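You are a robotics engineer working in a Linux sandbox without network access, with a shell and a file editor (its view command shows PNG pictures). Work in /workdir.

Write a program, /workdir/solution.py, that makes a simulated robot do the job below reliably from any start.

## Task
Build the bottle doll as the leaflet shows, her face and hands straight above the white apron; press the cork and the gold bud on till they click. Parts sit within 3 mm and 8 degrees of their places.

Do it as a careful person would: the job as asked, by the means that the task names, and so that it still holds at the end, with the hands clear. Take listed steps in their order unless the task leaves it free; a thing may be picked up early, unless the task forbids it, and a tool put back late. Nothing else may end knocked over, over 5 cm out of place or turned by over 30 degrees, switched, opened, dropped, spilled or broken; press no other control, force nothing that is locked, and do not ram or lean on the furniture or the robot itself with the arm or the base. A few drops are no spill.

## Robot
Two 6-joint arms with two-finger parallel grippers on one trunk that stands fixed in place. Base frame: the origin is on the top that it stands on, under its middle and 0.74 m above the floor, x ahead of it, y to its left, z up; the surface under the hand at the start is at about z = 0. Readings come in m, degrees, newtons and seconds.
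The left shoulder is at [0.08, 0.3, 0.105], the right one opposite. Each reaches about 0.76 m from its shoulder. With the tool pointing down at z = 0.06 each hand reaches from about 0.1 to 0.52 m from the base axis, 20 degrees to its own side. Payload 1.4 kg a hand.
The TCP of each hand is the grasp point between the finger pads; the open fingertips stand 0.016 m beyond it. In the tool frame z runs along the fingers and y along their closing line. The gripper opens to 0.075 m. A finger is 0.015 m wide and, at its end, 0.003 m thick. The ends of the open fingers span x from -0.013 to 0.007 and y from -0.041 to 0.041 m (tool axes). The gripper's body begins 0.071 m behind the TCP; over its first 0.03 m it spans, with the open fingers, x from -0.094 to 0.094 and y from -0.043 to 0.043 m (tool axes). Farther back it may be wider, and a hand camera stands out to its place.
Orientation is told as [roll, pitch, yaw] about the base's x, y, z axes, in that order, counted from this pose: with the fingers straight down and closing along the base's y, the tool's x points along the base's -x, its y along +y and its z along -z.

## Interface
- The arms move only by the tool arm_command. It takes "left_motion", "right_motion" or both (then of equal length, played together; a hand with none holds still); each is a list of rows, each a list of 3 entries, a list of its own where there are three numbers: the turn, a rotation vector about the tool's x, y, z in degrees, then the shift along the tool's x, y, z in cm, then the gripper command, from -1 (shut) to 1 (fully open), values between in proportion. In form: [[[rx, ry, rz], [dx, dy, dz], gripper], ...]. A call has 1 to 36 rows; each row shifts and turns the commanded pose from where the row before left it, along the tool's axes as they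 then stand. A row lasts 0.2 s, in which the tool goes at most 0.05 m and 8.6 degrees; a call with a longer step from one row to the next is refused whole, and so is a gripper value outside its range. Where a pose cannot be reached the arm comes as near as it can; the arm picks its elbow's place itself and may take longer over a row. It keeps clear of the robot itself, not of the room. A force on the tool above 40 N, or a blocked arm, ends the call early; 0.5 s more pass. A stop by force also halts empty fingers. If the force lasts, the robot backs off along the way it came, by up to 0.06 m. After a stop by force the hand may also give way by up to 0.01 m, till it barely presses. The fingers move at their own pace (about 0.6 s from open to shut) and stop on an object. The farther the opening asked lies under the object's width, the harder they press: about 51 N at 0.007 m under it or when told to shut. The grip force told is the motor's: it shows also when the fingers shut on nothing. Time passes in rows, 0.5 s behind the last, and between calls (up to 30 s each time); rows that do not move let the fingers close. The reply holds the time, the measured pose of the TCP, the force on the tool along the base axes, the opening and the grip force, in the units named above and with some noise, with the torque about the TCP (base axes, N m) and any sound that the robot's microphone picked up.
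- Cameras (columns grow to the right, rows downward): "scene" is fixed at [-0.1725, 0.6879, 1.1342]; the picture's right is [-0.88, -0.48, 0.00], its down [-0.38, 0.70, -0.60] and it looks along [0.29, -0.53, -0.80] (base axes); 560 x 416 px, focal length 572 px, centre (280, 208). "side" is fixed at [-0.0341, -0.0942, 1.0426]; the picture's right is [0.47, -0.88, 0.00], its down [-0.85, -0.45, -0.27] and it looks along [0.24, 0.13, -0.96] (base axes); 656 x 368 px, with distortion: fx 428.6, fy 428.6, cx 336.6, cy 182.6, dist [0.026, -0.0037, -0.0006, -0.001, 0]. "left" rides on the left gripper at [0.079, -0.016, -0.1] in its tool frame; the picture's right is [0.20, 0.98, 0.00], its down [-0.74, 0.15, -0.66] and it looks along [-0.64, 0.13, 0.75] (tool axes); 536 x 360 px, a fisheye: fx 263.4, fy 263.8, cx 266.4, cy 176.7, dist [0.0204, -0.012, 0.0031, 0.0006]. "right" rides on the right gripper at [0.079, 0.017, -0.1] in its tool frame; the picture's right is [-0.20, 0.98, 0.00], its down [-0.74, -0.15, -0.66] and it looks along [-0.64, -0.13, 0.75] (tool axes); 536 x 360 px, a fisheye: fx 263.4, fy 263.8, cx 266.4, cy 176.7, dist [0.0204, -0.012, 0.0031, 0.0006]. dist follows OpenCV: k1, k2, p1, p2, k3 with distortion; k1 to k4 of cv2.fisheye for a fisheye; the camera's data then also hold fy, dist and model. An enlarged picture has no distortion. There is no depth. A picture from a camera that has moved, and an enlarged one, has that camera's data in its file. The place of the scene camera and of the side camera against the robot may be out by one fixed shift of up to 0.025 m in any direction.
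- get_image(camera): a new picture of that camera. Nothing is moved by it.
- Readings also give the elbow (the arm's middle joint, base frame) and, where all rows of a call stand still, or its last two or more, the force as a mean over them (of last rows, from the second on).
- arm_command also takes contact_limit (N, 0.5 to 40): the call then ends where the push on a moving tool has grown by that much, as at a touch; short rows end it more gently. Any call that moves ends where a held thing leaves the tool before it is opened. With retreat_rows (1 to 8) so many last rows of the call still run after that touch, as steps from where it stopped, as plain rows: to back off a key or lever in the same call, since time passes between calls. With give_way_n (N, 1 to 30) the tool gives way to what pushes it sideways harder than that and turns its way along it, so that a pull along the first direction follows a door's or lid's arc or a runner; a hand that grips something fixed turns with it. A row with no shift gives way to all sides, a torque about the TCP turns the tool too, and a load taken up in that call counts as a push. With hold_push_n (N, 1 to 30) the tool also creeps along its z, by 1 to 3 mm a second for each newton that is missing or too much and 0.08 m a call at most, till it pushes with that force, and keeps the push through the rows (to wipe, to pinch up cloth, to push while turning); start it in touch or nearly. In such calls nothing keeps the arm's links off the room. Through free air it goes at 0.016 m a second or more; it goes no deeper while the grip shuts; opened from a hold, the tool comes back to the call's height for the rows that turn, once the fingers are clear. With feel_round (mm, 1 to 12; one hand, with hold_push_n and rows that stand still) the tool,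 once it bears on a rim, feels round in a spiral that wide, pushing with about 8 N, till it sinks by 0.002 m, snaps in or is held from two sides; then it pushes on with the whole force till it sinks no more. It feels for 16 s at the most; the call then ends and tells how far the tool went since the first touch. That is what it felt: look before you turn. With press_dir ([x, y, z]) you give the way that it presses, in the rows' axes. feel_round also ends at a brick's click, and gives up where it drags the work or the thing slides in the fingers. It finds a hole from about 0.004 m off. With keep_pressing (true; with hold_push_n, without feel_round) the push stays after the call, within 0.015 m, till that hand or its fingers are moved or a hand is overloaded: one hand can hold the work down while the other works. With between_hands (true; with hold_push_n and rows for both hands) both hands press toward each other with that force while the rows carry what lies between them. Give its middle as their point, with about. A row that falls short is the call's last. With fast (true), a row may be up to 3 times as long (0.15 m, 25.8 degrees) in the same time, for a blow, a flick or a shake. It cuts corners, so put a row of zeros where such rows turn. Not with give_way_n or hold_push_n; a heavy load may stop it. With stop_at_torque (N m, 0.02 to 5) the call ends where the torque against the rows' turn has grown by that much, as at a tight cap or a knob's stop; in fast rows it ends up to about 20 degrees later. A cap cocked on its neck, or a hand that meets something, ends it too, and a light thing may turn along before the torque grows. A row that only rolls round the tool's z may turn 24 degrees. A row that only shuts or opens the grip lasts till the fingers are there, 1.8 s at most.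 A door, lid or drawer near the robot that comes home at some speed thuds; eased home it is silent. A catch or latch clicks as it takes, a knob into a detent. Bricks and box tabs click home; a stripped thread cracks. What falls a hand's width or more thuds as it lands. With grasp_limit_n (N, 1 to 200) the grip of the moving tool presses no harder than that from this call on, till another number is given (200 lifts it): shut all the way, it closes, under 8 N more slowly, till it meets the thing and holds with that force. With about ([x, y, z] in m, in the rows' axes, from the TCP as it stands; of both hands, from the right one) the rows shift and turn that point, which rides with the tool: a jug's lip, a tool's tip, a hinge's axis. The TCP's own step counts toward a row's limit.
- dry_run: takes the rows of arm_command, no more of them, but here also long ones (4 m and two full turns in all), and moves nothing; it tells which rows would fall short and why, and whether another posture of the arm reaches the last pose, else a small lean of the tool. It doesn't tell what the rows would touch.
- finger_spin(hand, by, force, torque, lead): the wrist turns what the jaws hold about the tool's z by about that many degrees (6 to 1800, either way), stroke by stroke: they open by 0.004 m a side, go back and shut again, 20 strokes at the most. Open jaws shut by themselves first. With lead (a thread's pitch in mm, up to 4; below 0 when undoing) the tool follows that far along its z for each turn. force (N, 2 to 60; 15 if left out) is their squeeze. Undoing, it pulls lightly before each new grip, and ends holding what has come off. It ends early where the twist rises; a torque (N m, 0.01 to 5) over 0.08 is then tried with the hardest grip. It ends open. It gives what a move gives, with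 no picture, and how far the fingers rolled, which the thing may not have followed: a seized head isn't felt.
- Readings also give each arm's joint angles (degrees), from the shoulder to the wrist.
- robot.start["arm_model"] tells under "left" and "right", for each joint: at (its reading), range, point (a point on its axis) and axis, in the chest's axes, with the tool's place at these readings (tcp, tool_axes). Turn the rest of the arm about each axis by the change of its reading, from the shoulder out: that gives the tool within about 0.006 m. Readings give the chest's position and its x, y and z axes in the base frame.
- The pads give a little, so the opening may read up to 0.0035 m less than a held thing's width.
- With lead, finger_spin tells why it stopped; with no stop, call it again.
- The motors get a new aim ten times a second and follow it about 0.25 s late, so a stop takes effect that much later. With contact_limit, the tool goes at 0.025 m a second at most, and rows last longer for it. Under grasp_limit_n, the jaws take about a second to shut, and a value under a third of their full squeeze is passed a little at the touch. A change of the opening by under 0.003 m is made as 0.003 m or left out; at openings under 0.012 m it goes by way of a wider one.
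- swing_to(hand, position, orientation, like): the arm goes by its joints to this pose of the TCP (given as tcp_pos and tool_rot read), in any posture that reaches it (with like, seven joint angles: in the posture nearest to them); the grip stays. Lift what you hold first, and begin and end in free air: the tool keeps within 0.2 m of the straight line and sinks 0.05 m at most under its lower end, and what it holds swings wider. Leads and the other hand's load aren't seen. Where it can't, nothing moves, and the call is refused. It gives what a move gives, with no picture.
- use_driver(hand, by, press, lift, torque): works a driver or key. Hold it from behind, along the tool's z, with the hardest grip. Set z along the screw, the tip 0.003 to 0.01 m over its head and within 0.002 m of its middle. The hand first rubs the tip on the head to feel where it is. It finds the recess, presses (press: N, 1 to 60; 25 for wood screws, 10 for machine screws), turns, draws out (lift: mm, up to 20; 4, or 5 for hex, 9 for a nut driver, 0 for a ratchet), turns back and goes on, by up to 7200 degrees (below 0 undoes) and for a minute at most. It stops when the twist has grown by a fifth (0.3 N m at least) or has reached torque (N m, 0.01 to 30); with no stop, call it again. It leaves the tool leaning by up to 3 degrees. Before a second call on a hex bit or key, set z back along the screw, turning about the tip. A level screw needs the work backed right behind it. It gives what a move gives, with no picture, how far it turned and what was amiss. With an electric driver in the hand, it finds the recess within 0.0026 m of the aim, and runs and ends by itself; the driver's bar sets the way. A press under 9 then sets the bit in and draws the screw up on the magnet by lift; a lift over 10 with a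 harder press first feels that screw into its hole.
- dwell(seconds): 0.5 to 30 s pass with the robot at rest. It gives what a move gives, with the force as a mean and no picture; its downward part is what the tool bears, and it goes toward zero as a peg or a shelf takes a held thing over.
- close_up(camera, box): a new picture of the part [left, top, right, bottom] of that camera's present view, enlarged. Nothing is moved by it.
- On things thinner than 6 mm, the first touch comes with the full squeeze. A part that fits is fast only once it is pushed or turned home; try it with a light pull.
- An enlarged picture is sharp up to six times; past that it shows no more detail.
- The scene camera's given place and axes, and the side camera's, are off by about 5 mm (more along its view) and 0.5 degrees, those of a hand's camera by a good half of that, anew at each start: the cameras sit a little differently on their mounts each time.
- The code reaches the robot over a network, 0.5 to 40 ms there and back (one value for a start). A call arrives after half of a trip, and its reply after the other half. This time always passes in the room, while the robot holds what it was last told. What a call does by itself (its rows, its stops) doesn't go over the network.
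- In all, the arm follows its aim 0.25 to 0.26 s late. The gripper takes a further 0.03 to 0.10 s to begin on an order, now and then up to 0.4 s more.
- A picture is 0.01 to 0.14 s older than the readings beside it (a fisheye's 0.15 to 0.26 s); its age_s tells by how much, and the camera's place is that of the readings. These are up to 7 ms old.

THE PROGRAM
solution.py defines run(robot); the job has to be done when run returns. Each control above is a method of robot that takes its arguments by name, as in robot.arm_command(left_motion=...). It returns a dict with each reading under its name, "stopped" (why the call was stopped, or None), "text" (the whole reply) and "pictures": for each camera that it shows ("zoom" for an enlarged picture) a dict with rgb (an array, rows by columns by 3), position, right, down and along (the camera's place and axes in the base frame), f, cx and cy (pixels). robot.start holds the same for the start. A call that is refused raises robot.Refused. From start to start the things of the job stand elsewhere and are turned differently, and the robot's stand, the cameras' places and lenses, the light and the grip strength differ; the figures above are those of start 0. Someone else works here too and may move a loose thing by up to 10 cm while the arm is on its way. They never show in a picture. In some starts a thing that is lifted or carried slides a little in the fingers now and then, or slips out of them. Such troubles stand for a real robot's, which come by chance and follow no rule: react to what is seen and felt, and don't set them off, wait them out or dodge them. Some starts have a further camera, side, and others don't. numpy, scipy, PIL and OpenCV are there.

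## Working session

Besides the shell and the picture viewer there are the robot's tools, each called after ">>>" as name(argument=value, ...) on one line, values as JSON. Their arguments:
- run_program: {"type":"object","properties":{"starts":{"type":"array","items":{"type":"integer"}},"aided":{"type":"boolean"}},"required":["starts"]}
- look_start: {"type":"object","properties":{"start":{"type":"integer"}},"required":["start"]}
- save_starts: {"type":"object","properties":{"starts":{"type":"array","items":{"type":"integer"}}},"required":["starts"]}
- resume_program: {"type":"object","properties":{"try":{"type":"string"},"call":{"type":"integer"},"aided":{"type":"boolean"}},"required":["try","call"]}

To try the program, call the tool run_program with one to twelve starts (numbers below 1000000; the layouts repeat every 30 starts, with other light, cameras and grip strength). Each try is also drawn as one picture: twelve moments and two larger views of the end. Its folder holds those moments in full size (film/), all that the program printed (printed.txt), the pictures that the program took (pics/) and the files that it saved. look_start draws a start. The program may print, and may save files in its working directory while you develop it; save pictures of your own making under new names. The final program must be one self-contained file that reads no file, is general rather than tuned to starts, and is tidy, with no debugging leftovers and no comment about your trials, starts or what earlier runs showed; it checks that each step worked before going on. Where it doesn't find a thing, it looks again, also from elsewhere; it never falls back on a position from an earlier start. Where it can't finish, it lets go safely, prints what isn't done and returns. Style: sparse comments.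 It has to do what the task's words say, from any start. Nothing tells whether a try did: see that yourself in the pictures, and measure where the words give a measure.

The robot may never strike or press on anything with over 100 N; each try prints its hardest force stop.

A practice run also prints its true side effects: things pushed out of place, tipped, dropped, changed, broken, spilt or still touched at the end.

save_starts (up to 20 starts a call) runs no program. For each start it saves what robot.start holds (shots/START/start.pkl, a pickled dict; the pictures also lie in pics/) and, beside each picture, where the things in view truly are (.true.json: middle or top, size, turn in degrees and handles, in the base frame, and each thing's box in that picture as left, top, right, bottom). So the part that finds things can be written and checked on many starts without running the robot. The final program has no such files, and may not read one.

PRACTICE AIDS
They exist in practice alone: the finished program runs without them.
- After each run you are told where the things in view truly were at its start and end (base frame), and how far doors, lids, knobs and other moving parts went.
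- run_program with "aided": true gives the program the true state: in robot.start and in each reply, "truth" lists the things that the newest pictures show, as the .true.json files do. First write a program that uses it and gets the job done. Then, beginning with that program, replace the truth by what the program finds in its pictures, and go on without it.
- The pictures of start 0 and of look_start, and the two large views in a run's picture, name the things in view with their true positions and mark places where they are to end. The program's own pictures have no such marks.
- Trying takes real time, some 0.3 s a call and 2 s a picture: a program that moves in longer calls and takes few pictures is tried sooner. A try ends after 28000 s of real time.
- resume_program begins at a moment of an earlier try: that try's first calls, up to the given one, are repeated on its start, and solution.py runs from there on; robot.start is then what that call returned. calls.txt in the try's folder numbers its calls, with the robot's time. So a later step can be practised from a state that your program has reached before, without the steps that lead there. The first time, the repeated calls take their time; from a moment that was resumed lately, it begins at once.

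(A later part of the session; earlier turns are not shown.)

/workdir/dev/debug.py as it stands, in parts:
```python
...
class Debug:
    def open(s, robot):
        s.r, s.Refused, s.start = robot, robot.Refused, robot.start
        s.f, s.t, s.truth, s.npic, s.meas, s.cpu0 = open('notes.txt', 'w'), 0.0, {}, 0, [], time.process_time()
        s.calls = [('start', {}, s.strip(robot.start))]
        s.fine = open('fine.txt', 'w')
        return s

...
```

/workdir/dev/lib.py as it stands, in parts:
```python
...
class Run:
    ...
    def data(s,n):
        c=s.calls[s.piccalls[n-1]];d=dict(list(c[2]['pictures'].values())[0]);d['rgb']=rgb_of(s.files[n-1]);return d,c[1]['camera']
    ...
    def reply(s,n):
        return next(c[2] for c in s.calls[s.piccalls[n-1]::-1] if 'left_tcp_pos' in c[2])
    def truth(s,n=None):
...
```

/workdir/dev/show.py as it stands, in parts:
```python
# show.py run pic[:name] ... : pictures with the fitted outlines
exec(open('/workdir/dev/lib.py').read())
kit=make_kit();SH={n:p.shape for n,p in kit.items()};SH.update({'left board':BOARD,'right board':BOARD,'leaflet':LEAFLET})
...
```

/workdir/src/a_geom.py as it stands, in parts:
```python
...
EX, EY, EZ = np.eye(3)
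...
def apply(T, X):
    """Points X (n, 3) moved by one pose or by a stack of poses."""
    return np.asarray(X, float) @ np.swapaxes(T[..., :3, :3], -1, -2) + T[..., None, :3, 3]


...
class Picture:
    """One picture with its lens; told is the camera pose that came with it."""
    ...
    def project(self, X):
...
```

```bash
cd /workdir; cat > dev/n.sh <<'E'
#!/bin/bash
# n.sh run from [to] [file]
awk -F'[][ ]' -v a=$2 -v b=${3:-99999} '$2>=a && $2<=b' /workdir/runs/$1/${4:-notes}.txt | cut -c1-${W:-200} | head -${H:-70}
E
chmod +x dev/n.sh; for s in 12 29 14; do echo == $s; grep -n "press\|seated cork\|sits cork" runs/013_start$s/fine.txt | cut -d: -f2- | cut -c1-150; done; echo; dev/n.sh 013_start12 270;
```

```text
== 12
[282 441s c78] press 1.5 [ 0.4 10.   0.   0. ] lag [-0.1 -0.4  0.7] [0.4, -1.2, 2.2] False 4.8
[283 442s c78] press 3.0 [0.6 9.1 0.2 0. ] lag [-0.1 -0.2  0.9] [-1.4, 0.4, 2.6] False 4.8
[284 444s c78] press 6.0 [1.  7.4 0.5 0. ] lag [0.  0.  1.6] [-1.0, 0.7, 5.3] False 4.8
[285 445s c79] press 9.0 [1.2 3.8 1.  0. ] lag [0.1 0.1 3.5] [-1.1, 0.1, 5.9] False 4.8
[286 446s c79] press 12.0 [1.4 2.6 1.2 0. ] lag [-0.2  0.1  1.2] [0.8, -0.2, 12.7] False 4.8
[287 448s c79] press 15.0 [1.9 1.  1.5 0. ] lag [ 0.2 -0.4  1.6] [-0.1, 0.0, 13.8] False 4.8
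[288 449s c79] press 18.0 [ 2.7 -3.1  2.4  0. ] lag [-0.3 -0.6  4. ] [-0.6, 0.9, 17.3] True 4.8
[290 452s c79] seated cork [ 0.8 -1.2  1.9  0. ] True | off[ 0.9  2.  -0.1] tilt 0.1/0 dyaw -0.1
[302 467s c81] sits cork [ 0.1 -0.1  0.6 -0. ] off[ 1.2  1.6 -0. ] tilt 0.7/0 | off[ 1.8  2.2 -0.1] tilt 0.1/0 dyaw -0.8
== 29
[246 367s c68] press 1.5 [0.4 9.6 0.1 0. ] lag [ 0.  -0.7  0.6] [0.1, -1.1, 2.4] False 4.7
[247 369s c68] press 3.0 [0.5 9.2 0.2 0. ] lag [0.5 0.1 0.4] [0.2, -0.8, 3.3] False 4.7
[248 370s c68] press 6.0 [0.9 7.4 0.3 0. ] lag [0.5 0.  1.8] [0.4, 0.0, 7.0] False 4.7
[249 371s c68] press 9.0 [1.4 4.1 0.5 0. ] lag [-0.3 -0.1  3.2] [-0.4, -0.2, 9.3] False 4.7
[250 373s c68] press 12.0 [1.7 2.8 0.6 0. ] lag [ 0.1 -0.5  1.3] [-0.7, 0.1, 11.6] False 4.7
[251 374s c68] press 15.0 [3.  1.6 1.1 0. ] lag [ 0.9 -0.2  1.2] [-0.4, 1.5, 13.0] False 4.7
[252 375s c68] press 18.0 [ 3.8 -3.3  1.8  0. ] lag [ 0.1 -0.6  4.8] [-0.5, 0.1, 15.7] True 4.7
[254 378s c68] seated cork [ 0.8 -1.2  0.9  0. ] True | off[ 3.4  0.  -0.1] tilt 0.1/0 dyaw -0.3
[267 396s c70] sits cork [0.1 0.1 0.8 0. ] off[3.  0.  0.3] tilt 0.8/1 | off[ 3.7  0.3 -0.1] tilt 0.1/0 dyaw -0.1
== 14
[272 424s c77] press 1.5 [1.1 9.9 0.3 0. ] lag [0.6 0.7 0.3] [-0.7, 1.0, 0.6] False 4.6
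[273 425s c77] press 3.0 [1.2 9.3 0.4 0. ] lag [0.1 0.  0.7] [0.1, 1.2, 1.6] False 4.6
[274 426s c77] press 6.0 [1.4 7.6 0.7 0. ] lag [-0.1  0.   1.7] [0.1, 0.2, 4.8] False 4.6
[275 428s c77] press 9.0 [1.8 4.1 1.4 0. ] lag [0.2 0.5 3.7] [1.9, -0.7, 7.6] False 4.6
[276 429s c77] press 12.0 [2.9 2.6 1.8 0. ] lag [1.  0.1 1.6] [-0.9, 0.1, 10.3] False 4.6
[277 430s c77] press 15.0 [4.1 1.  2.2 0. ] lag [ 0.9 -0.1  1.7] [0.8, -1.1, 13.6] False 4.6
[278 432s c77] press 18.0 [ 4.8 -3.1  2.9  0. ] lag [0.3 0.4 4.3] [-0.4, 1.0, 14.8] True 4.6
[280 434s c77] seated cork [ 2.  -1.1  2.6  0. ] True | off[2.9 0.7 0. ] tilt 0.1/0 dyaw 0.6
[293 451s c80] sits cork [ 0.1  0.   1.5 -0. ] off[2.2 0.4 0.2] tilt 1.4/1 | off[3.1 0.3 0. ] tilt 0.1/0 dyaw 1.0

[278 437s c78] aligned cork watched True [ -0.3   0.3 145.4] lag [-0.3  0.5  3.2] off[ 1.   1.1 -0.4] tilt 0.3/1 | off[ 0.9  2.  -0.1] tilt 0.1/0 dyaw -0.1
[288 449s c79]   reply: None [('heard', 'snap')]
[290 452s c79] seated cork [ 0.8 -1.2  1.9  0. ] True | off[ 0.9  2.  -0.1] tilt 0.1/0 dyaw -0.1
[302 467s c81] sits cork [ 0.1 -0.1  0.6 -0. ] off[ 1.2  1.6 -0. ] tilt 0.7/0 | off[ 1.8  2.2 -0.1] tilt 0.1/0 dyaw -0.8
[302 467s c81] DONE cork
[302 467s c82] plan head right 0.79
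[310 480s c83] grasp head right open 61 off[-3.2 -0.5  0.2] tilt 0.1/0 dyaw -0.0 miss [-0.2  0.1  0. ] lag [0.4 0.  0.8]
[311 482s c83] gap 37.5
[314 485s c83] held head [-0.6  0.2 -0.4  0.1 -0.8 -0.5] off[-2.3  1.5  0.9] tilt 0.5/1 dyaw -0.3
[331 508s c86] aligned head watched True [ -0.2   0.1 241.9] lag [0.7 2.1 1.3] off[-1.1 -2.2 -0.3] tilt 0.4/1 dyaw -0.7 | off[ 1.6  1.8 -0.1] tilt 0.1/0 dyaw -0.8
[334 511s c86] SETBACK the head sticks
[339 522s c87] SETBACK the bottle isn't where it was
[349 542s c91] found bottle off[ 3.9 -1.3 -0.1] tilt 0.0/0 dyaw 90.3
[360 562s c92] set down head off[ 2.4 -4.9  0.1] tilt 0.1/0 dyaw -0.2
[360 562s c93] plan head right None
[371 579s c96] grasp head right open 61 off[ 0.4 -3.8  0.1] tilt 0.2/0 dyaw 0.1 miss [-1.2  0.4 -0.1] lag [ 0.2 -1.2  1.7]
[372 580s c96] gap 38.1
[375 584s c96] held head [-1.2  0.9 -0.5  3.1  0.9  7.8] off[-0.5 -3.4  1.1] tilt 2.3/3 dyaw -0.1
[386 599s c98] set down head off[ 0.5 -3.3  0.1] tilt 0.1/0 dyaw 0.2
[386 599s c99] plan head right 1.46
[392 608s c99] grasp head right open 61 off[ 0.4 -3.6  0.1] tilt 0.2/0 dyaw 0.1 miss [-0.8 -0.7 -0.1] lag [-0.8 -0.5 -0.6]
[393 610s c99] gap 37.199999999999996
[396 613s c100] held head [-0.5  0.1 -0.6  0.1 -0.5 -0. ] off[ 0.1 -2.2  0.2] tilt 0.5/1 dyaw 0.2
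[408 630s c102] aligned head watched True [ -0.1  -0.4 241.9] lag [-0.2 -0.1  2.1] off[ 1.  -2.4  0.6] tilt 0.3/1 dyaw 0.3 | off[ 2.   0.2 -0.1] tilt 0.2/0 dyaw 84.0
[423 653s c103] seated head [ 1.8  1.7  0.4 -0.1] False | off[ 1.  -1.8 -1.1] tilt 0.2/1 dyaw 85.0
[434 665s c104] sits head [  0.2   0.2   0.6 -11.3] off[ 3.  -2.3 -0.8] tilt 0.6/0 dyaw 0.6 | off[ 2.2 -1.5 -0. ] tilt 0.1/0 dyaw 88.0
[445 686s c108] grasp head left open 61 off[ 0.9  0.1 -0.5] tilt 0.6/0 dyaw 0.4 miss [-0.1 -0.2 -0.1] lag [-0.6  0.3  1.8]
[446 688s c108] gap 36.6
[450 691s c109] seated head [ 0.3  0.9  0.1 -0.3] False | off[ 0.6  0.7 -0. ] tilt 0.1/0 dyaw 88.0
[458 704s c110] sits head [ 0.2  0.2  0.5 -0.4] off[ 1.9 -1.1 -0.8] tilt 0.5/0 dyaw -1.3 | off[ 1.2 -0.6  0. ] tilt 0.1/0 dyaw 87.1
[458 704s c110] DONE head
[458 704s c110] plan pad right 1.68
[461 712s c111]   reply: None [('right hand out of reach, approached as far as the arm can', "row 10 (row 10: the arm would meet the robot's body; short by 0.004 m and 1.0 degrees)")]
[461 712s c111] SETBACK the right arm stopped: right hand out of reach, approached as far as the arm can
[461 712s c111] plan pad right 1.68
[462 713s c111]   reply: None [('right hand out of reach, approached as far as the arm can', "row 1 (row 1: the arm would meet the robot's body; short by 0.006 m and 1.0 degrees)")]
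[462 713s c111] SETBACK the right arm stopped: right hand out of reach, approached as far as the arm can
[462 713s c111] plan pad right 1.68
[463 714s c111]   reply: None [('right hand out of reach, approached as far as the arm can', "row 1 (row 1: the arm would meet the robot's body; short by 0.006 m and 1.0 degrees)")]
[463 714s c111] SETBACK the right arm stopped: right hand out of reach, approached as far as the arm can
[463 714s c112] plan pad right 1.68
[464 716s c112]   reply: None [('right hand out of reach, approached as far as the arm can', "row 1 (row 1: the arm would meet the robot's body; short by 0.006 m and 1.0 degrees)")]
[464 716s c112] SETBACK the right arm stopped: right hand out of reach, approached as far as the arm can
[464 716s c112] plan pad right 1.68
[465 717s c112]   reply: None [('right hand out of reach, approached as far as the arm can', "row 1 (row 1: the arm would meet the robot's body; short by 0.006 m and 1.0 degrees)")]
[465 717s c112] SETBACK the right arm stopped: right hand out of reach, approached as far as the arm can
[465 717s c112] plan pad right 1.68
[466 718s c112]   reply: None [('right hand out of reach, approached as far as the arm can', "row 1 (row 1: the arm would meet the robot's body; short by 0.006 m and 1.0 degrees)")]
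[466 718s c112] SETBACK the right arm stopped: right hand out of reach, approached as far as the arm can
[466 718s c112] GIVE UP debug
[466 718s c112] end; pictures 125
```

```bash
cd /workdir && W=170 dev/n.sh 013_start12 314 350 fine; echo; W=230 dev/n.sh 013_start29 268; echo;  dev/n.sh 013_start14 0 70; dev/n.sh 013_start14 294
```

```text
[314 485s c83]    see p91 r head sc 0.50 n 197 pt 0.67 su 0.6 d 0.8 0.9 off[-2.3  1.5  0.9] tilt 0.5/1 dyaw -0.3
[314 485s c83] held head [-0.6  0.2 -0.4  0.1 -0.8 -0.5] off[-2.3  1.5  0.9] tilt 0.5/1 dyaw -0.3
[317 490s c84]    see p92 l bottle sc 0.63 n 30 pt 0.88 su 1.2 d 1.7 0.1 off[ 1.5  1.7 -0.1] tilt 0.1/0 dyaw -0.8
[321 499s c85]    see p93 r head sc 0.61 n 197 pt 0.81 su 0.2 d 0.2 0.1 off[-0.7 -1.2  1.2] tilt 0.4/1 dyaw 0.1
[321 499s c85]    see p93 r cork sc 0.72 n 180 pt 0.91 su 1.5 d 1.6 0.5 off[1.2 1.5 0. ] tilt 0.4/0
[322 499s c85]    see p94 l head sc 0.00 n 0 pt 0.00 su -1.0 UNSEEN d 0.0 0.0 off[-1.2 -1.8  0.5] tilt 0.4/1 dyaw 0.1
[322 499s c85]    see p94 l cork sc 0.00 n 0 pt 0.00 su -1.0 UNSEEN d 0.0 0.0 off[1.2 1.5 0. ] tilt 0.4/0
[325 502s c86]    see p95 r head sc 0.61 n 196 pt 0.81 su 0.2 d 0.1 0.1 off[-1.  -2.3  0.3] tilt 0.3/1 dyaw -0.6
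[325 502s c86]    see p95 r cork sc 0.75 n 170 pt 0.91 su 1.0 d 0.6 0.4 off[1.4 1.5 0. ] tilt 0.3/0
[326 502s c86]    see p96 l head sc 0.00 n 0 pt 0.00 su -1.0 UNSEEN d 0.0 0.0 off[-1.2 -2.4  0.4] tilt 0.3/1 dyaw -0.6
[326 502s c86]    see p96 l cork sc 0.00 n 0 pt 0.00 su -1.0 UNSEEN d 0.0 0.0 off[1.4 1.5 0. ] tilt 0.3/0
[331 508s c86] aligned head watched True [ -0.2   0.1 241.9] lag [0.7 2.1 1.3] off[-1.1 -2.2 -0.3] tilt 0.4/1 dyaw -0.7 | off[ 1.6  1.8 -0.1] tilt 0.1/0 dyaw -0.8
[332 508s c86] lower 238.8 0.6 [-1.8  0.2] lag [-0.5  1.   0.6] [-1.9, -0.4, -3.4]
[333 510s c86] lower 235.8 3.6 [-1.6  0. ] lag [-1.4  0.2 -3. ] [1.2, 0.3, 2.4]
[334 511s c86] lower 232.8 6.6 [-2.3 -0.6] lag [-2.6 -1.4 -9.6] [0.3, 0.3, 3.8]
[334 511s c86] SETBACK the head sticks
[339 522s c87]    see p97 l bottle sc 0.61 n 26 pt 0.89 su -1.0 UNSEEN d 1.1 0.3 off[ 1.6  1.8 -0.1] tilt 0.1/0 dyaw -0.8
[339 522s c87] SETBACK the bottle isn't where it was
[347 537s c88] board left board 0.5274581
[347 537s c88] board right board 0.054834694
[347 537s c88]    see p100 l left board sc 0.68 n 228 pt 0.82 su 0.8 d 0.9 0.3 off[ 0.8  0.  -0.1] tilt 0.0/0 dyaw -0.1
[347 537s c88]    see p100 l left board sc 0.71 n 138 pt 0.85 su 1.4 d 1.1 0.5 off[ 0.8  0.  -0.1] tilt 0.0/0 dyaw -0.1
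[347 537s c88]    see p100 l left board sc 0.72 n 131 pt 0.87 su 1.3 d 1.0 0.5 off[ 0.9  0.  -0.1] tilt 0.0/0 dyaw -0.1
[347 537s c88]    see p100 l left board sc 0.68 n 228 pt 0.82 su 0.8 d 0.9 0.3 off[ 0.9  0.  -0.1] tilt 0.0/0 dyaw -0.1
[347 537s c88]    see p100 l left board sc 0.71 n 138 pt 0.85 su 1.0 d 1.1 0.4 off[ 0.9  0.  -0.1] tilt 0.0/0 dyaw -0.1
[347 537s c88]    see p100 l left board sc 0.72 n 131 pt 0.87 su 1.2 d 0.8 0.5 off[ 1.   0.  -0.1] tilt 0.0/0 dyaw -0.1
[347 537s c89]    see p100 l right board sc 0.44 n 160 pt 0.53 su 3.1 d 1.4 0.4 off[ 0.5 -0.4 -0.1] tilt 0.0/0 dyaw -0.4
[347 537s c89] candidate bottle [308.   8.   0.] 0.44839597
[347 537s c89] candidate bottle [308.  40.   0.] 0.34249765
[347 537s c89] candidate bottle [308. -24.   0.] 0.26716578
[347 537s c89] candidate bottle [ 224. -152.    0.] 0.13203783
[349 542s c91] identify bottle [(0.43, 0.36, 1), (0.47, 0.35, 0), (0.42, 0.36, 0), (-0.19, 0.1, 18), (0.46, 0.43, 2), (-0.78, 0.07, 97), (-0.01, 0.11, 92), (-0.06, 0.12, 
[349 542s c91]    see p101 l bottle sc 0.35 n 263 pt 0.66 su -2.0 d 0.0 0.0 off[ 5.9 -4.6 -4.7] tilt 0.4/0 dyaw 92.0
[349 542s c91] found bottle off[ 3.9 -1.3 -0.1] tilt 0.0/0 dyaw 90.3

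[274 408s c72] grasp head right open 61 off[ 1.3 -4.   0.2] tilt 0.1/0 dyaw -0.5 miss [-0.6 -0.2 -0.3] lag [-2.   1.1 -2.4]
[275 409s c72] gap 36.4
[278 413s c72] held head [ 0.1  0.  -2.  -0.9 -0.3 -0.3] off[ 1.3 -4.6  0.1] tilt 1.4/1 dyaw -0.8
[292 431s c75] aligned head watched True [  0.2  -0.2 241.7] lag [-1.  -0.1  1.6] off[ 1.8 -0.6 -0.1] tilt 0.9/1 dyaw -0.1 | off[ 3.7  0.  -0.1] tilt 0.1/0 dyaw 0.0
[307 453s c75] seated head [0.3 1.9 1.  0.2] False | off[ 2.7  0.  -0.1] tilt 0.1/1 dyaw 0.0
[318 465s c77] sits head [0.1 0.8 1.2 1.1] off[ 1.9 -0.8 -0.1] tilt 1.3/1 dyaw 0.7 | off[ 3.9  0.3 -0. ] tilt 0.1/0 dyaw -0.4
[318 465s c77] DONE head
[318 465s c78] plan pad right 1.7
[325 476s c79] grasp pad right open 50 off[ 1.1 -0.2  0.1] tilt 0.1/0 miss [-0.  -0.7  0.7] lag [-0.9 -0.5  0.3]
[326 478s c79] gap 27.7
[329 481s c79] held pad [-0.9 -0.4  0.  -0.2  0.7  0. ] off[ 1.9 -0.7  0.6] tilt 0.7/0
[331 483s c80] SETBACK the bottle isn't where it was
[343 505s c85] found bottle off[ 5.7 -4.4 -0.1] tilt 0.0/0 dyaw 94.7
[345 510s c86] SETBACK the bottle isn't where it was
[355 530s c90] found bottle off[ 5.1 -3.9 -0.1] tilt 0.1/0 dyaw 145.9
[375 554s c93] aligned pad watched True [ -0.2   0.  241.7] lag [-0.4 -1.5  2.4] off[ 3.6 -0.   0. ] tilt 0.5/1 | off[ 3.1 -0.1  0.1] tilt 0.2/0 dyaw 149.0
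[387 571s c93] seated pad [0.5 0.8 0.6 0. ] False | off[ 3.1 -0.1  0.1] tilt 0.2/0 dyaw 149.0
[399 586s c96] sits pad [0.1 0.2 0.7 0. ] off[ 3.4 -1.  -0.7] tilt 0.4/0 | off[ 3.5 -0.6  0. ] tilt 0.3/0 dyaw 146.5
[399 586s c96] DONE pad
[418 625s c103] found large pot off[ 0.6 -1.9  0.1] tilt 0.0/0
[418 625s c103] plan large pot right 0.73
[425 636s c104] grasp large pot right open 64 off[ 0.2 -2.1  0.1] tilt 0.1/0 miss [ 0.5 -0.1 -0. ] lag [2.7 0.8 0.9]
[426 637s c104] gap 39.199999999999996
[430 640s c106] SETBACK the large pot isn't as it was
[433 647s c107] SETBACK the bottle isn't where it was
[455 694s c118] found bottle off[ 4.8 -3.4 -0.1] tilt 0.1/0 dyaw 141.6
[457 698s c118] SETBACK the bottle isn't where it was
[469 721s c123] found bottle off[ 4.9 -3.4 -0.1] tilt 0.1/0 dyaw 143.4
[471 725s c124] SETBACK the bottle isn't where it was
[481 746s c127] found bottle off[ 5.  -3.2 -0.1] tilt 0.1/0 dyaw 93.9
[483 750s c128] SETBACK the bottle isn't where it was
[495 773s c133] found bottle off[ 4.6 -2.7 -0.1] tilt 0.1/0 dyaw 136.1
[515 797s c137] aligned large pot watched True [ -1.3   0.2 242.1] lag [ 2.7 -0.   1.2] off[ 2.2 -1.3 -0.6] tilt 0.5/1 | off[ 2.3 -0.1  0. ] tilt 0.1/0 dyaw 137.8
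[526 811s c137] seated large pot [0.3 0.9 0.4 0. ] False | off[ 2.3 -0.1  0. ] tilt 0.1/0 dyaw 137.8
[537 824s c140] sits large pot [0.4 0.5 0.3 0. ] off[ 2.4 -0.8 -0.5] tilt 0.4/0 | off[ 3.1 -0.5  0. ] tilt 0.2/0 dyaw 144.4
[537 824s c140] DONE large pot
[537 824s c140] plan small pot right 0.85
[548 840s c141] grasp small pot right open 54 off[-0.6 -1.4  0.1] tilt 0.0/0 miss [-0.4  0.4  0.3] lag [-1.5 -0.7 -0.4]
[549 842s c141] gap 29.5
[553 845s c143] SETBACK the small pot isn't as it was
[553 845s c143] GIVE UP debug
[553 845s c143] end; pictures 164

[34 64s c15] found bottle off[ 6.  -3.5  0. ] tilt 0.1/0 dyaw -0.2
[38 71s c17] found sash off[-0.2 -1.8  0.1] tilt 0.1/0
[40 75s c20] found bodice off[-0.4 -0.6  0. ] tilt 0.0/0 dyaw -0.1
[42 80s c22] found necklace off[-0.5 -0.7 -0.5] tilt 0.0/0
[49 96s c28] found pad off[ 0.2 -2.9  0.8] tilt 4.9/0
[51 100s c29] found large pot off[-1.  -2.8  0.1] tilt 0.0/0
[53 104s c30] found small pot off[-0.2 -1.7  0. ] tilt 0.0/0
[55 107s c32] found bud off[-5.3 -0.2  4.9] tilt 6.8/0
[67 126s c34] grasp bottle left open 47 off[ 1.8 -1.8  0.2] tilt 0.1/0 dyaw -0.1 miss [ 0.8 -0.5 -1.9] lag [ 0.3 -0.5  0. ]
[68 127s c34] gap 24.299999999999997
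[366 615s c126] GIVE UP the head can't be found
[366 615s c126] end; pictures 120
```

```bash
cd /workdir && W=150 dev/n.sh 013_start29 329 331 fine;  W=150 dev/n.sh 013_start29 343 345 fine; W=220 dev/n.sh 013_start29 425 433 fine; W=220 dev/n.sh 013_start29 549 553 fine; grep -n "head" runs/013_start14/fine.txt | cut -c1-250 | head -24; C=4 S=380 python3 dev/show.py 013_start12 92 93 94 97 013_start29 $(grep -h "^\[331 .*see" runs/013_start29/fine.txt | sed 's/.*see p\([0-9]*\).*/\1/') $(grep -h "^\[4\(29\|30\) .*see" runs/013_start29/fine.txt | sed 's/.*see p\([0-9]*\).*/\1/' | uniq)  $(grep -h "^\[552 .*see" runs/013_start29/fine.txt | sed 's/.*see p\([0-9]*\).*/\1/' | uniq)
```

```text
[329 481s c79]    see p90 r pad sc 0.47 n 176 pt 0.64 su 1.0 d 1.7 0.7 off[ 1.9 -0.7  0.6] tilt 0.7/0
[329 481s c79] held pad [-0.9 -0.4  0.  -0.2  0.7  0. ] off[ 1.9 -0.7  0.6] tilt 0.7/0
[331 483s c80]    see p91 l bottle sc 0.46 n 17 pt 0.00 su -1.0 UNSEEN d 1.8 0.2 off[ 3.7  0.3 -0. ] tilt 0.1/0 dyaw -0.5
[331 483s c80] SETBACK the bottle isn't where it was
[343 505s c85] identify bottle [(0.07, 0.1, 11), (0.26, 0.36, 1), (0.36, 0.38, 1), (0.0, 0.06, 88), (-0.05, 0.07, 98), (-0.0, 0.09, 85), (-0.23, 0.08,
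[343 505s c85]    see p96 l bottle sc 0.38 n 237 pt 0.68 su -2.0 d 0.0 0.0 off[ 8.5 -9.  -6.6] tilt 0.7/0 dyaw 92.0
[343 505s c85] found bottle off[ 5.7 -4.4 -0.1] tilt 0.0/0 dyaw 94.7
[345 510s c86]    see p97 l bottle sc 0.28 n 46 pt 0.00 su -1.0 UNSEEN d 4.1 1.2 off[ 5.7 -4.4 -0.1] tilt 0.0/0 dyaw 94.7
[345 510s c86] SETBACK the bottle isn't where it was
[425 636s c104] grasp large pot right open 64 off[ 0.2 -2.1  0.1] tilt 0.1/0 miss [ 0.5 -0.1 -0. ] lag [2.7 0.8 0.9]
[426 637s c104] gap 39.199999999999996
[429 640s c104]    see p121 r large pot sc 0.34 n 303 pt 0.44 su -1.0 UNSEEN d 1.1 0.9 off[-0.8 -1.2  0.3] tilt 0.8/1
[430 640s c106] identify large pot [(0.26, 0.34, 1), (0.03, 0.15, 131), (-0.13, 0.13, 143), (-0.14, 0.1, 152), (-0.2, 0.08, 106), (-0.02, 0.11, 123), (0.11, 0.11, 84), (-0.03, 0.11, 157), (-0.04, 0.13, 44), (-0.03, 0.08,
[430 640s c106]    see p122 r large pot sc 0.34 n 303 pt 0.43 su -2.0 UNSEEN d 0.0 0.0 off[-0.8 -1.2  0.3] tilt 0.8/1
[430 640s c106] SETBACK the large pot isn't as it was
[433 647s c107]    see p123 l bottle sc 0.62 n 16 pt 0.00 su -1.0 UNSEEN d 0.2 0.3 off[ 3.4 -0.6  0. ] tilt 0.3/0 dyaw 146.6
[433 647s c107] SETBACK the bottle isn't where it was
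[549 842s c141] gap 29.5
[552 845s c141]    see p163 r small pot sc 0.23 n 292 pt 0.44 su -1.0 UNSEEN d 0.5 1.2 off[-0.6 -2.1  0.3] tilt 0.4/2
[553 845s c143] identify small pot [(-0.06, 0.16, 5), (-0.19, 0.1, 137), (0.13, 0.13, 161), (-0.39, 0.11, 74), (-0.06, 0.11, 38), (-0.12, 0.11, 57), (-0.1, 0.08, 118), (-0.06, 0.09, 123), (0.02, 0.13, 161), (-0.25, 0.11,
[553 845s c143]    see p164 r small pot sc 0.13 n 267 pt 0.50 su -2.0 UNSEEN d 0.0 0.0 off[-0.6 -2.1  0.3] tilt 0.4/2
[553 845s c143] SETBACK the small pot isn't as it was
[553 845s c143] GIVE UP debug
[553 845s c143] end; pictures 164
55:[42 80s c23] candidate head [500. -88.   0.] 0.4599668
56:[42 80s c23] candidate head [616. 300.   0.] 0.29375163
57:[42 80s c23] candidate head [328. 100.   0.] 0.25141528
58:[42 80s c23] candidate head [ 524. -140.    0.] 0.19961661
59:[44 85s c25] identify head [(-0.16, 0.09, 21), (-0.29, 0.1, 61), (-0.34, 0.18, 59), (-0.41, 0.1, 71), (-0.01, 0.11, 91), (-0.29, 0.17, 116), (0.06, 0.12, 63), (-0.41, 0.12, 115), (-0.22, 0.12, 45), (-0.18, 0.09, 120)]
60:[44 85s c25]    see p18 r head sc 0.12 n 268 pt 0.82 su -2.0 UNSEEN d 0.0 0.0 
61:[47 92s c27] identify head [(-1.25, 0.01, 31), (-1.87, 0.01, 105), (-1.27, 0.01, 51), (-1.39, 0.01, 128), (-2.08, 0.01, 113), (-1.0, 0.0, 112), (-1.26, 0.01, 163), (-1.78, 0.01, 61), (-1.78, 0.01, 134), (-1.39, 0.02, 101)]
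62:[47 92s c27]    see p19 l head sc 0.00 n 73 pt 0.48 su -2.0 UNSEEN d 0.0 0.0 
294:[310 482s c85] candidate head [500. -88.   0.] 0.52433854
295:[310 482s c85] candidate head [624. 308.   0.] 0.24235892
296:[310 482s c85] candidate head [320.  48.   0.] 0.19281116
297:[310 482s c85] candidate head [420. 464.   0.] 0.15376063
298:[312 490s c88] identify head [(-0.38, 0.06, 10), (-0.18, 0.15, 72), (0.07, 0.17, 73), (-0.17, 0.12, 108), (-0.05, 0.36, 129), (-0.03, 0.1, 80), (-0.04, 0.09, 70), (-0.26, 0.08, 78), (-0.11, 0.14, 110), (-0.3, 0.14, 98)]
299:[312 490s c88]    see p95 r head sc 0.17 n 263 pt 0.82 su -2.0 UNSEEN d 0.0 0.0 
300:[314 496s c91] identify head [(0.07, 0.01, 8), (-0.25, 0.02, 152), (-1.2, 0.05, 90), (-0.31, 0.01, 39), (-0.06, 0.01, 27), (-0.19, 0.01, 147), (-0.52, 0.03, 63), (-0.26, 0.03, 70), (-0.17, 0.01, 114), (-0.33, 0.02, 133)]
301:[314 496s c91]    see p96 l head sc 0.01 n 241 pt 0.76 su -2.0 UNSEEN d 0.0 0.0 
302:[316 502s c94] identify head [(-0.16, 0.04, 9), (-0.26, 0.05, 60), (-0.22, 0.04, 91), (-0.04, 0.07, 124), (-0.33, 0.03, 116), (-0.05, 0.09, 124), (-0.28, 0.04, 147), (-0.02, 0.06, 27), (0.08, 0.05, 90), (-0.17, 0.05, 63)]
303:[316 502s c94]    see p97 l head sc 0.05 n 259 pt 0.64 su -2.0 UNSEEN d 0.0 0.0 
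327:[334 536s c100] candidate head [500. -92.   0.] 0.44366974
328:[334 536s c100] candidate head [620. 304.   0.] 0.30003348
329:[334 536s c100] candidate head [316.  44.   0.] 0.24447426
330:[334 536s c100] candidate head [412. -76.   0.] 0.19595629
331:[336 545s c103] identify head [(-0.15, 0.09, 21), (-0.13, 0.12, 80), (-0.13, 0.1, 110), (0.16, 0.31, 141), (0.1, 0.29, 141), (0.04, 0.14, 61), (-0.14, 0.12, 69), (-0.13, 0.09, 71), (0.04, 0.18, 72), (0.04, 0.15, 107)]
332:[336 545s c103]    see p106 r head sc 0.31 n 259 pt 0.85 su -2.0 UNSEEN d 0.0 0.0 
```

View /tmp/a.png

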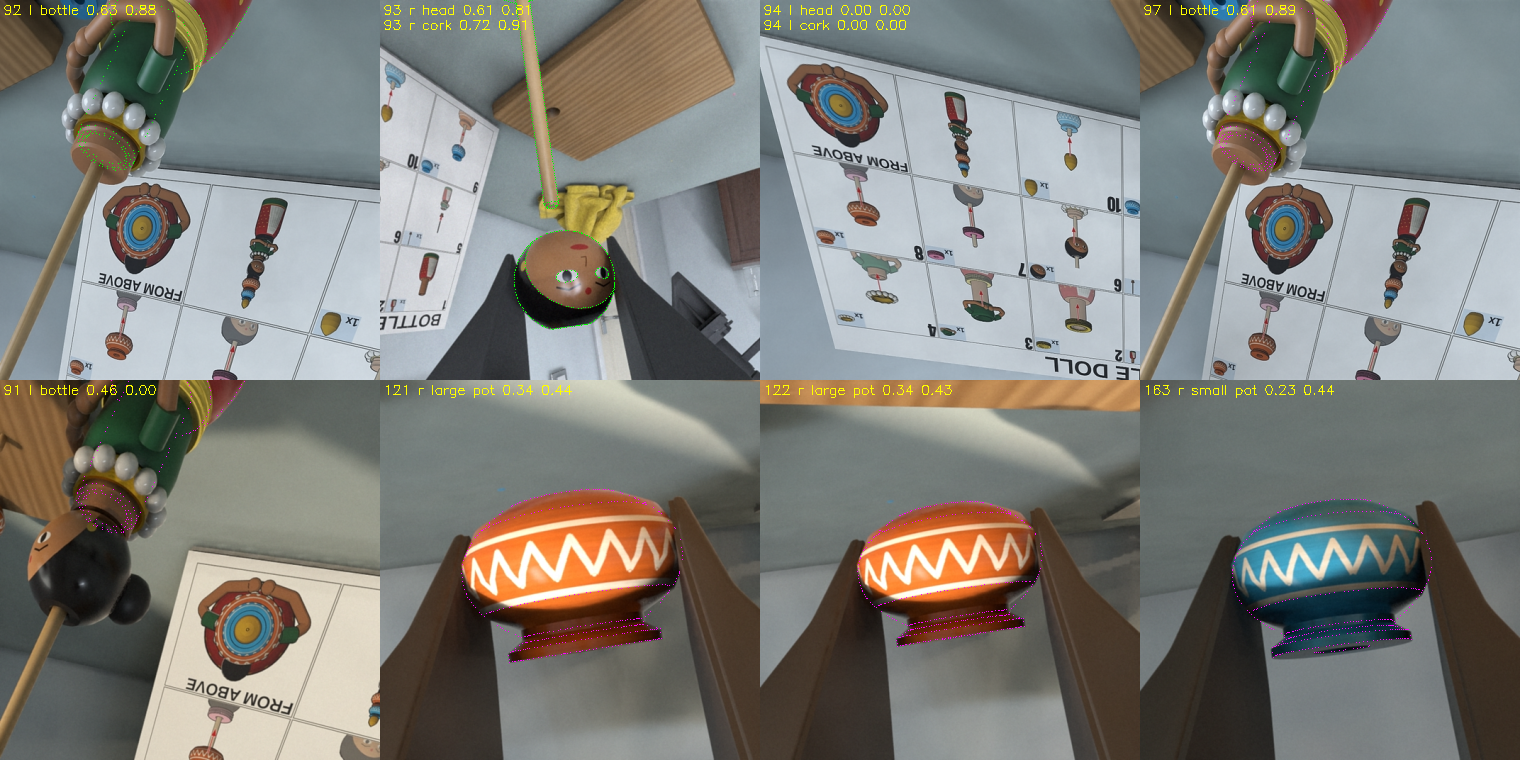

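```bash
cd /workdir && python3 - <<'E'
exec(open('/workdir/dev/lib.py').read())
r=Run('runs/013_start12')
for n in (92,94):
    c=r.calls[r.piccalls[n-1]];m=[m for m in r.meas if m['pic']==n][0]
    whole=Picture(r.start['pictures']['left'],'left')
    print(c[1],{k:v for k,v in r.data(n)[0].items() if k!='rgb'})
    print(whole.project(apply(m['poses']['bottle'],[0*EZ,130*EZ,240*EZ])), apply(m['poses']['bottle'],[0*EZ,130*EZ,240*EZ]))
    rp=r.reply(n);print(rp['left_tcp_pos'],rp['left_tool_rot'],rp['left_joint angles'])
E
cat src/i_find.py; C=4 S=380 python3 dev/show.py 013_start14 18r 18 95 106
```

```text
{'camera': 'left', 'box': [262, 0, 392, 130]} {'position': array([0.13, 0.14, 0.26]), 'right': array([ 0.47,  0.78, -0.42]), 'down': array([0.2 , 0.38, 0.91]), 'along': array([ 0.86, -0.51,  0.02]), 'f': 782.7, 'cx': 34.7, 'cy': 675.8, 'age_s': 0.186}
[[343.24 -45.99]
 [300.27  35.56]
 [249.42 140.18]] [[  86.67 -248.61  216.38]
 [  32.01 -130.77  221.54]
 [ -14.24  -31.07  225.91]]
[0.2389, 0.0744, 0.2561] [-25.4, -50.0, -18.6] [47.5, -31.0, 0.0, 111.9, 44.6, 87.6, 18.1]
{'camera': 'left', 'box': [0, 45, 116, 161]} {'position': array([0.2 , 0.36, 0.29]), 'right': array([-0.18,  0.98, -0.1 ]), 'down': array([0.25, 0.14, 0.96]), 'along': array([ 0.95,  0.15, -0.27]), 'f': 455.2, 'cx': 826.6, 'cy': 487.1, 'age_s': 0.181}
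[[   2.91  -56.29]
 [ -57.63   15.19]
 [-104.27  103.99]] [[-344.03 -303.67  124.8 ]
 [-359.01 -178.4    93.46]
 [-371.68  -72.4    66.95]]
[0.3214, 0.3796, 0.2491] [1.1, -33.6, 0.2] [-20.4, -14.2, 0.0, 91.2, 70.8, 80.0, -16.9]


# ---------------------------------------------------------------- finding things

CELL = 4.0
GROUND = np.stack(np.meshgrid(spaced(92, 640, CELL), spaced(-600, 560, CELL), [0.0], indexing="ij"), -1)[:, :, 0]
TABLE_RGB = np.array([131.0, 135.5, 132.0])
CORK_HOLE = np.array([65.0, -45.0, BOARD_TOP])


def mean_under(image, mask):
    return cv2.filter2D(image.astype(np.float32), -1, (mask / mask.sum()).astype(np.float32), borderType=cv2.BORDER_CONSTANT)


@lru_cache(maxsize=None)
def attitudes(part):
    """Rotations that sample all the ways a part may lie."""
    step = min(20 * DEG, 9 / part.shape.radius)
    tilts = [0, 20, 40, 60, 78, 94, 113, 135, 157, 180][:6 if part.flips else None] if part.shape.radius < 50 else [0, 93]
    axes = [rotz(a) @ rot(t * DEG * EY) @ EZ for t in tilts
            for a in np.linspace(0, 2 * np.pi, 1 + int(2 * np.pi * np.sin(t * DEG) / step), endpoint=False)]
    return (swing(EZ, np.array(axes))[:, None] @ rotz(spaced(0, 336 * part.faces, 24) * DEG)).reshape(-1, 3, 3)


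def uncovered(pic, covers):
    """A mask of the picture that is 1 where none of the covers is in the way."""
    uv = np.stack(np.meshgrid(*(np.arange(2, n, 4) for n in pic.size)), -1)
    rays = pic.rays(uv.reshape(-1, 2))
    free = in_view(pic, 900 * rays, covers, 0) & (rays[:, 2] > 0.45)
    return cv2.erode(cv2.resize(free.reshape(uv.shape[:2]).astype(np.uint8), tuple(pic.size.tolist())), np.ones((7, 7), np.uint8))


def lookup(pic, image, X):
    """Values of an image that belongs to the picture, at the table-frame points X; 0 outside of it."""
    uv = pic.project((X - pic.pose[:3, 3]) @ pic.pose[:3, :3]).astype(np.float32)
    return cv2.remap(image.astype(np.float32), uv[..., 0], uv[..., 1], cv2.INTER_LINEAR)


class Patch:
    """An enlarged picture boiled down to how much each spot speaks for each of a shape's paints."""

    def __init__(self, pic, shape, distance, covers):
        self.pic, self.shape = pic, shape
        self.cell = max(1.2, shape.radius / 18) * pic.f[0] / distance
        uv = np.stack(np.meshgrid(*(np.arange(0, n, self.cell) for n in pic.size)), -1)
        F = features(sample(pic, uv, 0.35 * self.cell))
        free = in_view(pic, (distance - 0.3 * shape.radius) * pic.rays(uv.reshape(-1, 2)), covers, 0).reshape(F.shape[:2])
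        like = np.array([likeness(F, paint) ** 0.5 for paint in range(ANY + 1)])
        for plain in (norm(F[..., 1:]) < 0.2, like[colour("wood")] > 0.7):
            if (plain & free).mean() > 0.2:
                like = like * (1 - 0.75 * np.exp(-0.5 * norm((F - np.median(F[plain & free], 0)) / [0.3, 0.06, 0.07]) ** 2))
        like[ANY] = like[[paint for paint in np.unique(shape.paint) if paint != ANY]].max(0)
        self.evidence = ((like - 0.42) * free).astype(np.float32)

    def slide(self, poses, most):
        """Each pose shifted across the picture to where it covers most evidence, and how much that is."""
        shape, skin, rim = self.shape, self.shape.skin[:260], 2 * most + 2
        padded = np.pad(self.evidence, ((0, 0), (rim, rim), (rim, rim)))
        windows = np.lib.stride_tricks.sliding_window_view(padded, (2 * most + 1,) * 2, (1, 2))
        covered, moved = [], []
        for T in poses:
            X = apply(T, shape.V[skin])
            area = -np.sum(unit(X) * (shape.N[skin] @ T[:3, :3].T), -1)
            cells = np.round(self.pic.project(X[area > 0]) / self.cell).astype(int) + rim - most
            u, v = np.clip(cells, 0, np.array(windows.shape[2:0:-1]) - 1).T
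            total = np.tensordot(area[area > 0], windows[shape.paint[skin][area > 0], v, u], 1)
            shift = (np.array(np.unravel_index(total.argmax(), total.shape))[::-1] - most) * self.cell
            centre = apply(T, [shape.middle])[0]
            covered.append(total.max())
            moved.append(shifted(T, self.pic.rays(self.pic.project(centre) + shift) * norm(centre) - centre))
        return np.array(covered), np.array(moved)


class Finder:
    """Spots things in wide pictures, and makes out how they lie in enlarged ones."""

    def __init__(self, scene):
        self.scene, self.pictures = scene, []

    def balance(self, side):
        """Channel gains that give the table its usual colour."""
        rgb = np.vstack([pic.rgb[:110, 60:-60].reshape(-1, 3)[::7] for pic in self.pictures if pic.camera == side])
        plain = rgb[norm(features(rgb)[:, 1:]) < 0.22]
        return (TABLE_RGB / np.median(plain, 0)).astype(np.float32) if len(plain) > 500 else np.ones(3, np.float32)

    def replay(self, pictures):
        """Goes through earlier pictures, with the arms taken to be where they were then."""
        now = self.scene.reply
        for pic in pictures:
            self.scene.note(pic.reply)
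            yield pic
        self.scene.note(now)

    def review(self):
        scene = self.scene
        for pic in self.replay(self.pictures):
            pic.pose, pic.F = scene.where(pic.camera + " camera"), features(cv2.GaussianBlur(pic.rgb * pic.gain, (0, 0), 0.8))
            pic.free = uncovered(pic, scene.covers(pic.camera, pic.pose, list(scene.kit) + list(BOARDS)))

    def measure_board(self, side, name):
        """Calibrates an arm on a board, beginning with the picture that shows most of it."""
        if name in self.scene.parent:
            rim = apply(self.scene.where(name), BOARD.creases[:, :3])[None]
            shown = {pic: lookup(pic, pic.free, rim).mean() for pic in self.pictures if pic.camera == side}
            for pic in self.replay(sorted((pic for pic in shown if shown[pic] > 0.3), key=shown.get, reverse=True)):
                self.scene.measure(pic, name, spread([6, 6, 0.1], [0.02, 0.02, 1]))

    def from_above(self, height):
        """For each wide picture: the ground's colour features, and a weight for how well it shows them."""
        X = GROUND + np.multiply.outer(height, EZ)
        return [(lookup(pic, pic.F, X), (lookup(pic, pic.free, X) > 0.99) * np.clip(unit(pic.pose[:3, 3] - X)[..., 2] / 0.35 - 1, 0, 1))
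                for pic in self.pictures]

    def spot_fixtures(self):
        self.review()
        self.spot_boards()
        doubt = self.scene.P.copy()
        for _ in range(2):
            self.scene.P = doubt.copy()
            for side in SIDE:
                self.measure_board(side, side + " board")
        for side in SIDE:
            self.measure_board(side, other(side) + " board")
        self.review()
        if "leaflet" not in self.scene.parent:
            self.spot_leaflet()
            self.review()

    def spot_boards(self):
        maps = self.from_above(BOARD_TOP)
        wood = sum((np.sqrt(likeness(F, colour("wood"))) - 0.35) * w for F, w in maps) / (sum(w for _, w in maps) + 0.3)
        k = spaced(-180, 180, CELL)
        offsets, yaws = np.stack(np.meshgrid(k, k, [0], indexing="ij"), -1)[:, :, 0], spaced(-45, 45, 3) * DEG
        beyond = [(np.abs(offsets @ rotz(yaw))[..., :2] - BOARD.V.max(0)[:2]).max(-1) for yaw in yaws]
        scores = np.array([mean_under(wood, b < 0) - 0.3 * mean_under(wood, (b > 0) & (b < 20)) for b in beyond])
        for name, sign in zip(BOARDS, (1, -1)):
            yaw, i, j = np.unravel_index(np.argmax(scores * (sign * GROUND[..., 1] > 0)), scores.shape)
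            DBG.note("board", name, scores[yaw, i, j])  #D
            if name not in self.scene.parent and scores[yaw, i, j] > 0.2:
                self.scene.put(name, "table", pose(rotz(yaws[yaw]), GROUND[i, j]), spread([14, 14, 0.2], [0.05, 0.05, 4]))

    def spot_leaflet(self):
        """Looks for its grid of drawings on white paper."""
        y, slant = spaced(-460, 460, 6), spaced(11, 287, 6)
        across, up = np.meshgrid(spaced(-228, 228, 6), slant, indexing="ij")
        near = np.min([np.hypot(across - a, (up - b) * 0.7) for a in (152, 54, -48, -149) for b in (216, 130, 47)], 0)
        drawn, blank, beside = near < 17, (near > 30) & (np.abs(across) < 208) & (up < 255), np.abs(across) > 214
        layers = []
        for pic in self.pictures:
            ink = np.clip(norm(pic.F[..., 1:]) / 0.25, 0, 1)
            layers.append(np.dstack([ink, np.clip((pic.F[..., 0] - 5.0) / 0.2, -1, 1) * (1 - ink)]) * pic.free[..., None])

        def best_of(xs, yaws):
            found = []
            for x, yaw in zip(*grid(xs, yaws)):
                X = apply(pose(rotz(yaw * DEG), x * EX) @ SHEET, np.stack(grid([0], y, slant), -1)).reshape(len(y), -1, 3)
                ink, paper = np.moveaxis(sum(lookup(pic, layer, X) for pic, layer in zip(self.pictures, layers)), -1, 0)
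                score = mean_under(ink, drawn) + mean_under(0.3 * paper - ink, blank) - 0.12 * mean_under(paper, beside)
                found.append((score[:, len(slant) // 2].max(), x, y[score[:, len(slant) // 2].argmax()], yaw))
            return max(found)

        _, x, _, yaw = best_of(spaced(470, 610, 14), spaced(-8, 8, 4))
        score, x, y, yaw = best_of(x + spaced(-9, 9, 3), yaw + spaced(-3, 3, 1))
        DBG.note("leaflet", score)  #D
        if score > 0.4:
            self.scene.put("leaflet", "table", pose(rotz(yaw * DEG), x * EX) @ pose(p=y * EY), spread(3, 1))

    def candidates(self, name):
        """Spots where the wide pictures show a patch of the part's colour, the likeliest first."""
        scene, part = self.scene, self.scene.kit[name]
        ground = scene.support(GROUND)
        radius = {"bottle": 28, "cork": 11}.get(name, part.width / 2) / CELL
        alike, shown = 0, 0.25
        for F, w in self.from_above(ground + (45 if name == "bottle" else min(part.centre[2], 12))):
            like = np.max([likeness(F, colour(paint)) for paint in part.paints], 0) ** 0.5
            for plain in ((w > 0) & (ground > 0), (w > 0) & (ground == 0)):
                if plain.sum() > 200:
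                    like = like * (1 - np.exp(-0.5 * norm((F - np.median(F[plain], 0)) / [0.45, 0.07, 0.08]) ** 2))
            alike, shown = alike + like * w, shown + w
        alike, k = alike / shown, np.arange(-int(radius) - 7, int(radius) + 8)
        r, quarter = np.hypot(k[:, None], k), np.arctan2(k[:, None], k) // (np.pi / 2) % 4
        around = np.max([mean_under(alike, (r > radius + 2.5) & (r < radius + 7) & (quarter == i)) for i in range(4)], 0)
        score = mean_under(alike, r < 0.85 * radius) - 0.8 * around
        for known in scene.things():
            if known in scene.kit and known != name and scene.holder(known) == "table":
                score[norm(GROUND[..., :2] - scene.centre(known)[:2]) < scene.kit[known].width / 2 + 3] = 0
        for foot, size in [(foot_of(side), 95) for side in SIDE] + [(0 * EZ, 120)]:
            score[norm(GROUND[..., :2] - foot[:2]) < size] = 0
        spots = []
        while len(spots) < 4 and score.max() > 0.03:
            at = np.unravel_index(score.argmax(), score.shape)
            spots.append(GROUND[at] + ground[at] * EZ)
            DBG.note("candidate", name, spots[-1], score[at])  #D
            score[norm(GROUND - GROUND[at]) < 30] = 0
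        return spots

    def identify(self, pic, name, spot, parent="table"):
        """Makes out how a part lies that is on the ground near the spot, or in a hand with its centre there."""
        scene, part = self.scene, self.scene.kit[name]
        shape, camera, R = part.shape, scene.where(pic.camera + " camera"), attitudes(part)
        heights = -((shape.points - part.centre) @ R[:, 2].T).min(0) * (parent == "table")
        guesses = inv(camera) @ pose(R, spot + np.outer(heights, EZ) - R @ part.centre)
        covers = scene.covers(pic.camera, camera, [name])
        patch = Patch(pic, shape, norm(spot - camera[:3, 3]), covers)
        cover, guesses = patch.slide(guesses, 12)
        starts, left = [], cover.copy()
        for k in range(10):
            i = np.argmax(left - 1e6 * (R[:, 2, 2] < 0.999) * (k == 0))
            starts.append(guesses[i])
            agree = np.einsum("nij,ij->nj", R, R[i])
            left[(agree.min(1) if part.faces else agree[:, 2]) > np.cos(26 * DEG)] = -np.inf
        root = np.diag(1 / spread(0.25 * shape.radius, 20)) @ adjoint(pose(p=-part.centre))
        reaches = np.array([4.5, 3, 2, 1.4, 1.1]) * max(1, shape.radius / 40)
        fits = [refine(shape, pic, T, reaches, covers, (T, root), 200) for T in starts]
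        fits = [refine(shape, pic, fit.T, [1.5, 1.0, 1.0], covers, (fit.T, root)) for fit in fits]
        cover = patch.slide(np.array([fit.T for fit in fits]), 0)[0]
        merit = np.array([fit.score for fit in fits]) + 0.5 * (cover / max(cover.max(), 1) - 1)
        for i, fit in enumerate(fits):
            X, tilt = apply(camera @ fit.T, shape.points), tilt_of(camera @ fit.T)
            merit[i] -= fit.count < 40
            if parent == "table":
                merit[i] -= 0.03 * max(abs((X[:, 2] - scene.support(X)).min()) - 5, 0)
                merit[i] += 0.1 * (np.abs(tilt - [0, part.lies, np.pi]).min() < 9 * DEG) + 0.02 * (tilt < 9 * DEG)
        fit = fits[merit.argmax()]
        turn, doubt = apron_turn(pic, fit.T, covers) if name == "bottle" else (0, 0)
        if doubt:
            fit = refine(shape, pic, fit.T @ pose(rotz(turn)), [2, 1, 1], covers)
        paint = paint_score(shape, pic, fit.T, covers)
        seen = merit.max() > 0.2 and fit.score > 0.22 and paint > 0.5
        DBG.note("identify", name, [(round(m, 2), round(f.score, 2), round(tilt_of(camera @ f.T) / DEG)) for m, f in zip(merit.tolist(), fits)])  #D
        if seen:
            scene.put(name, parent, inv(scene.where(parent)) @ camera @ fit.T, spread(25, 20))
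            scene.absorb(pic, name, shape, fit)
        DBG.measured(scene, pic, name, fit.T, fit, paint, False, -2, seen)  #D
        return seen
```

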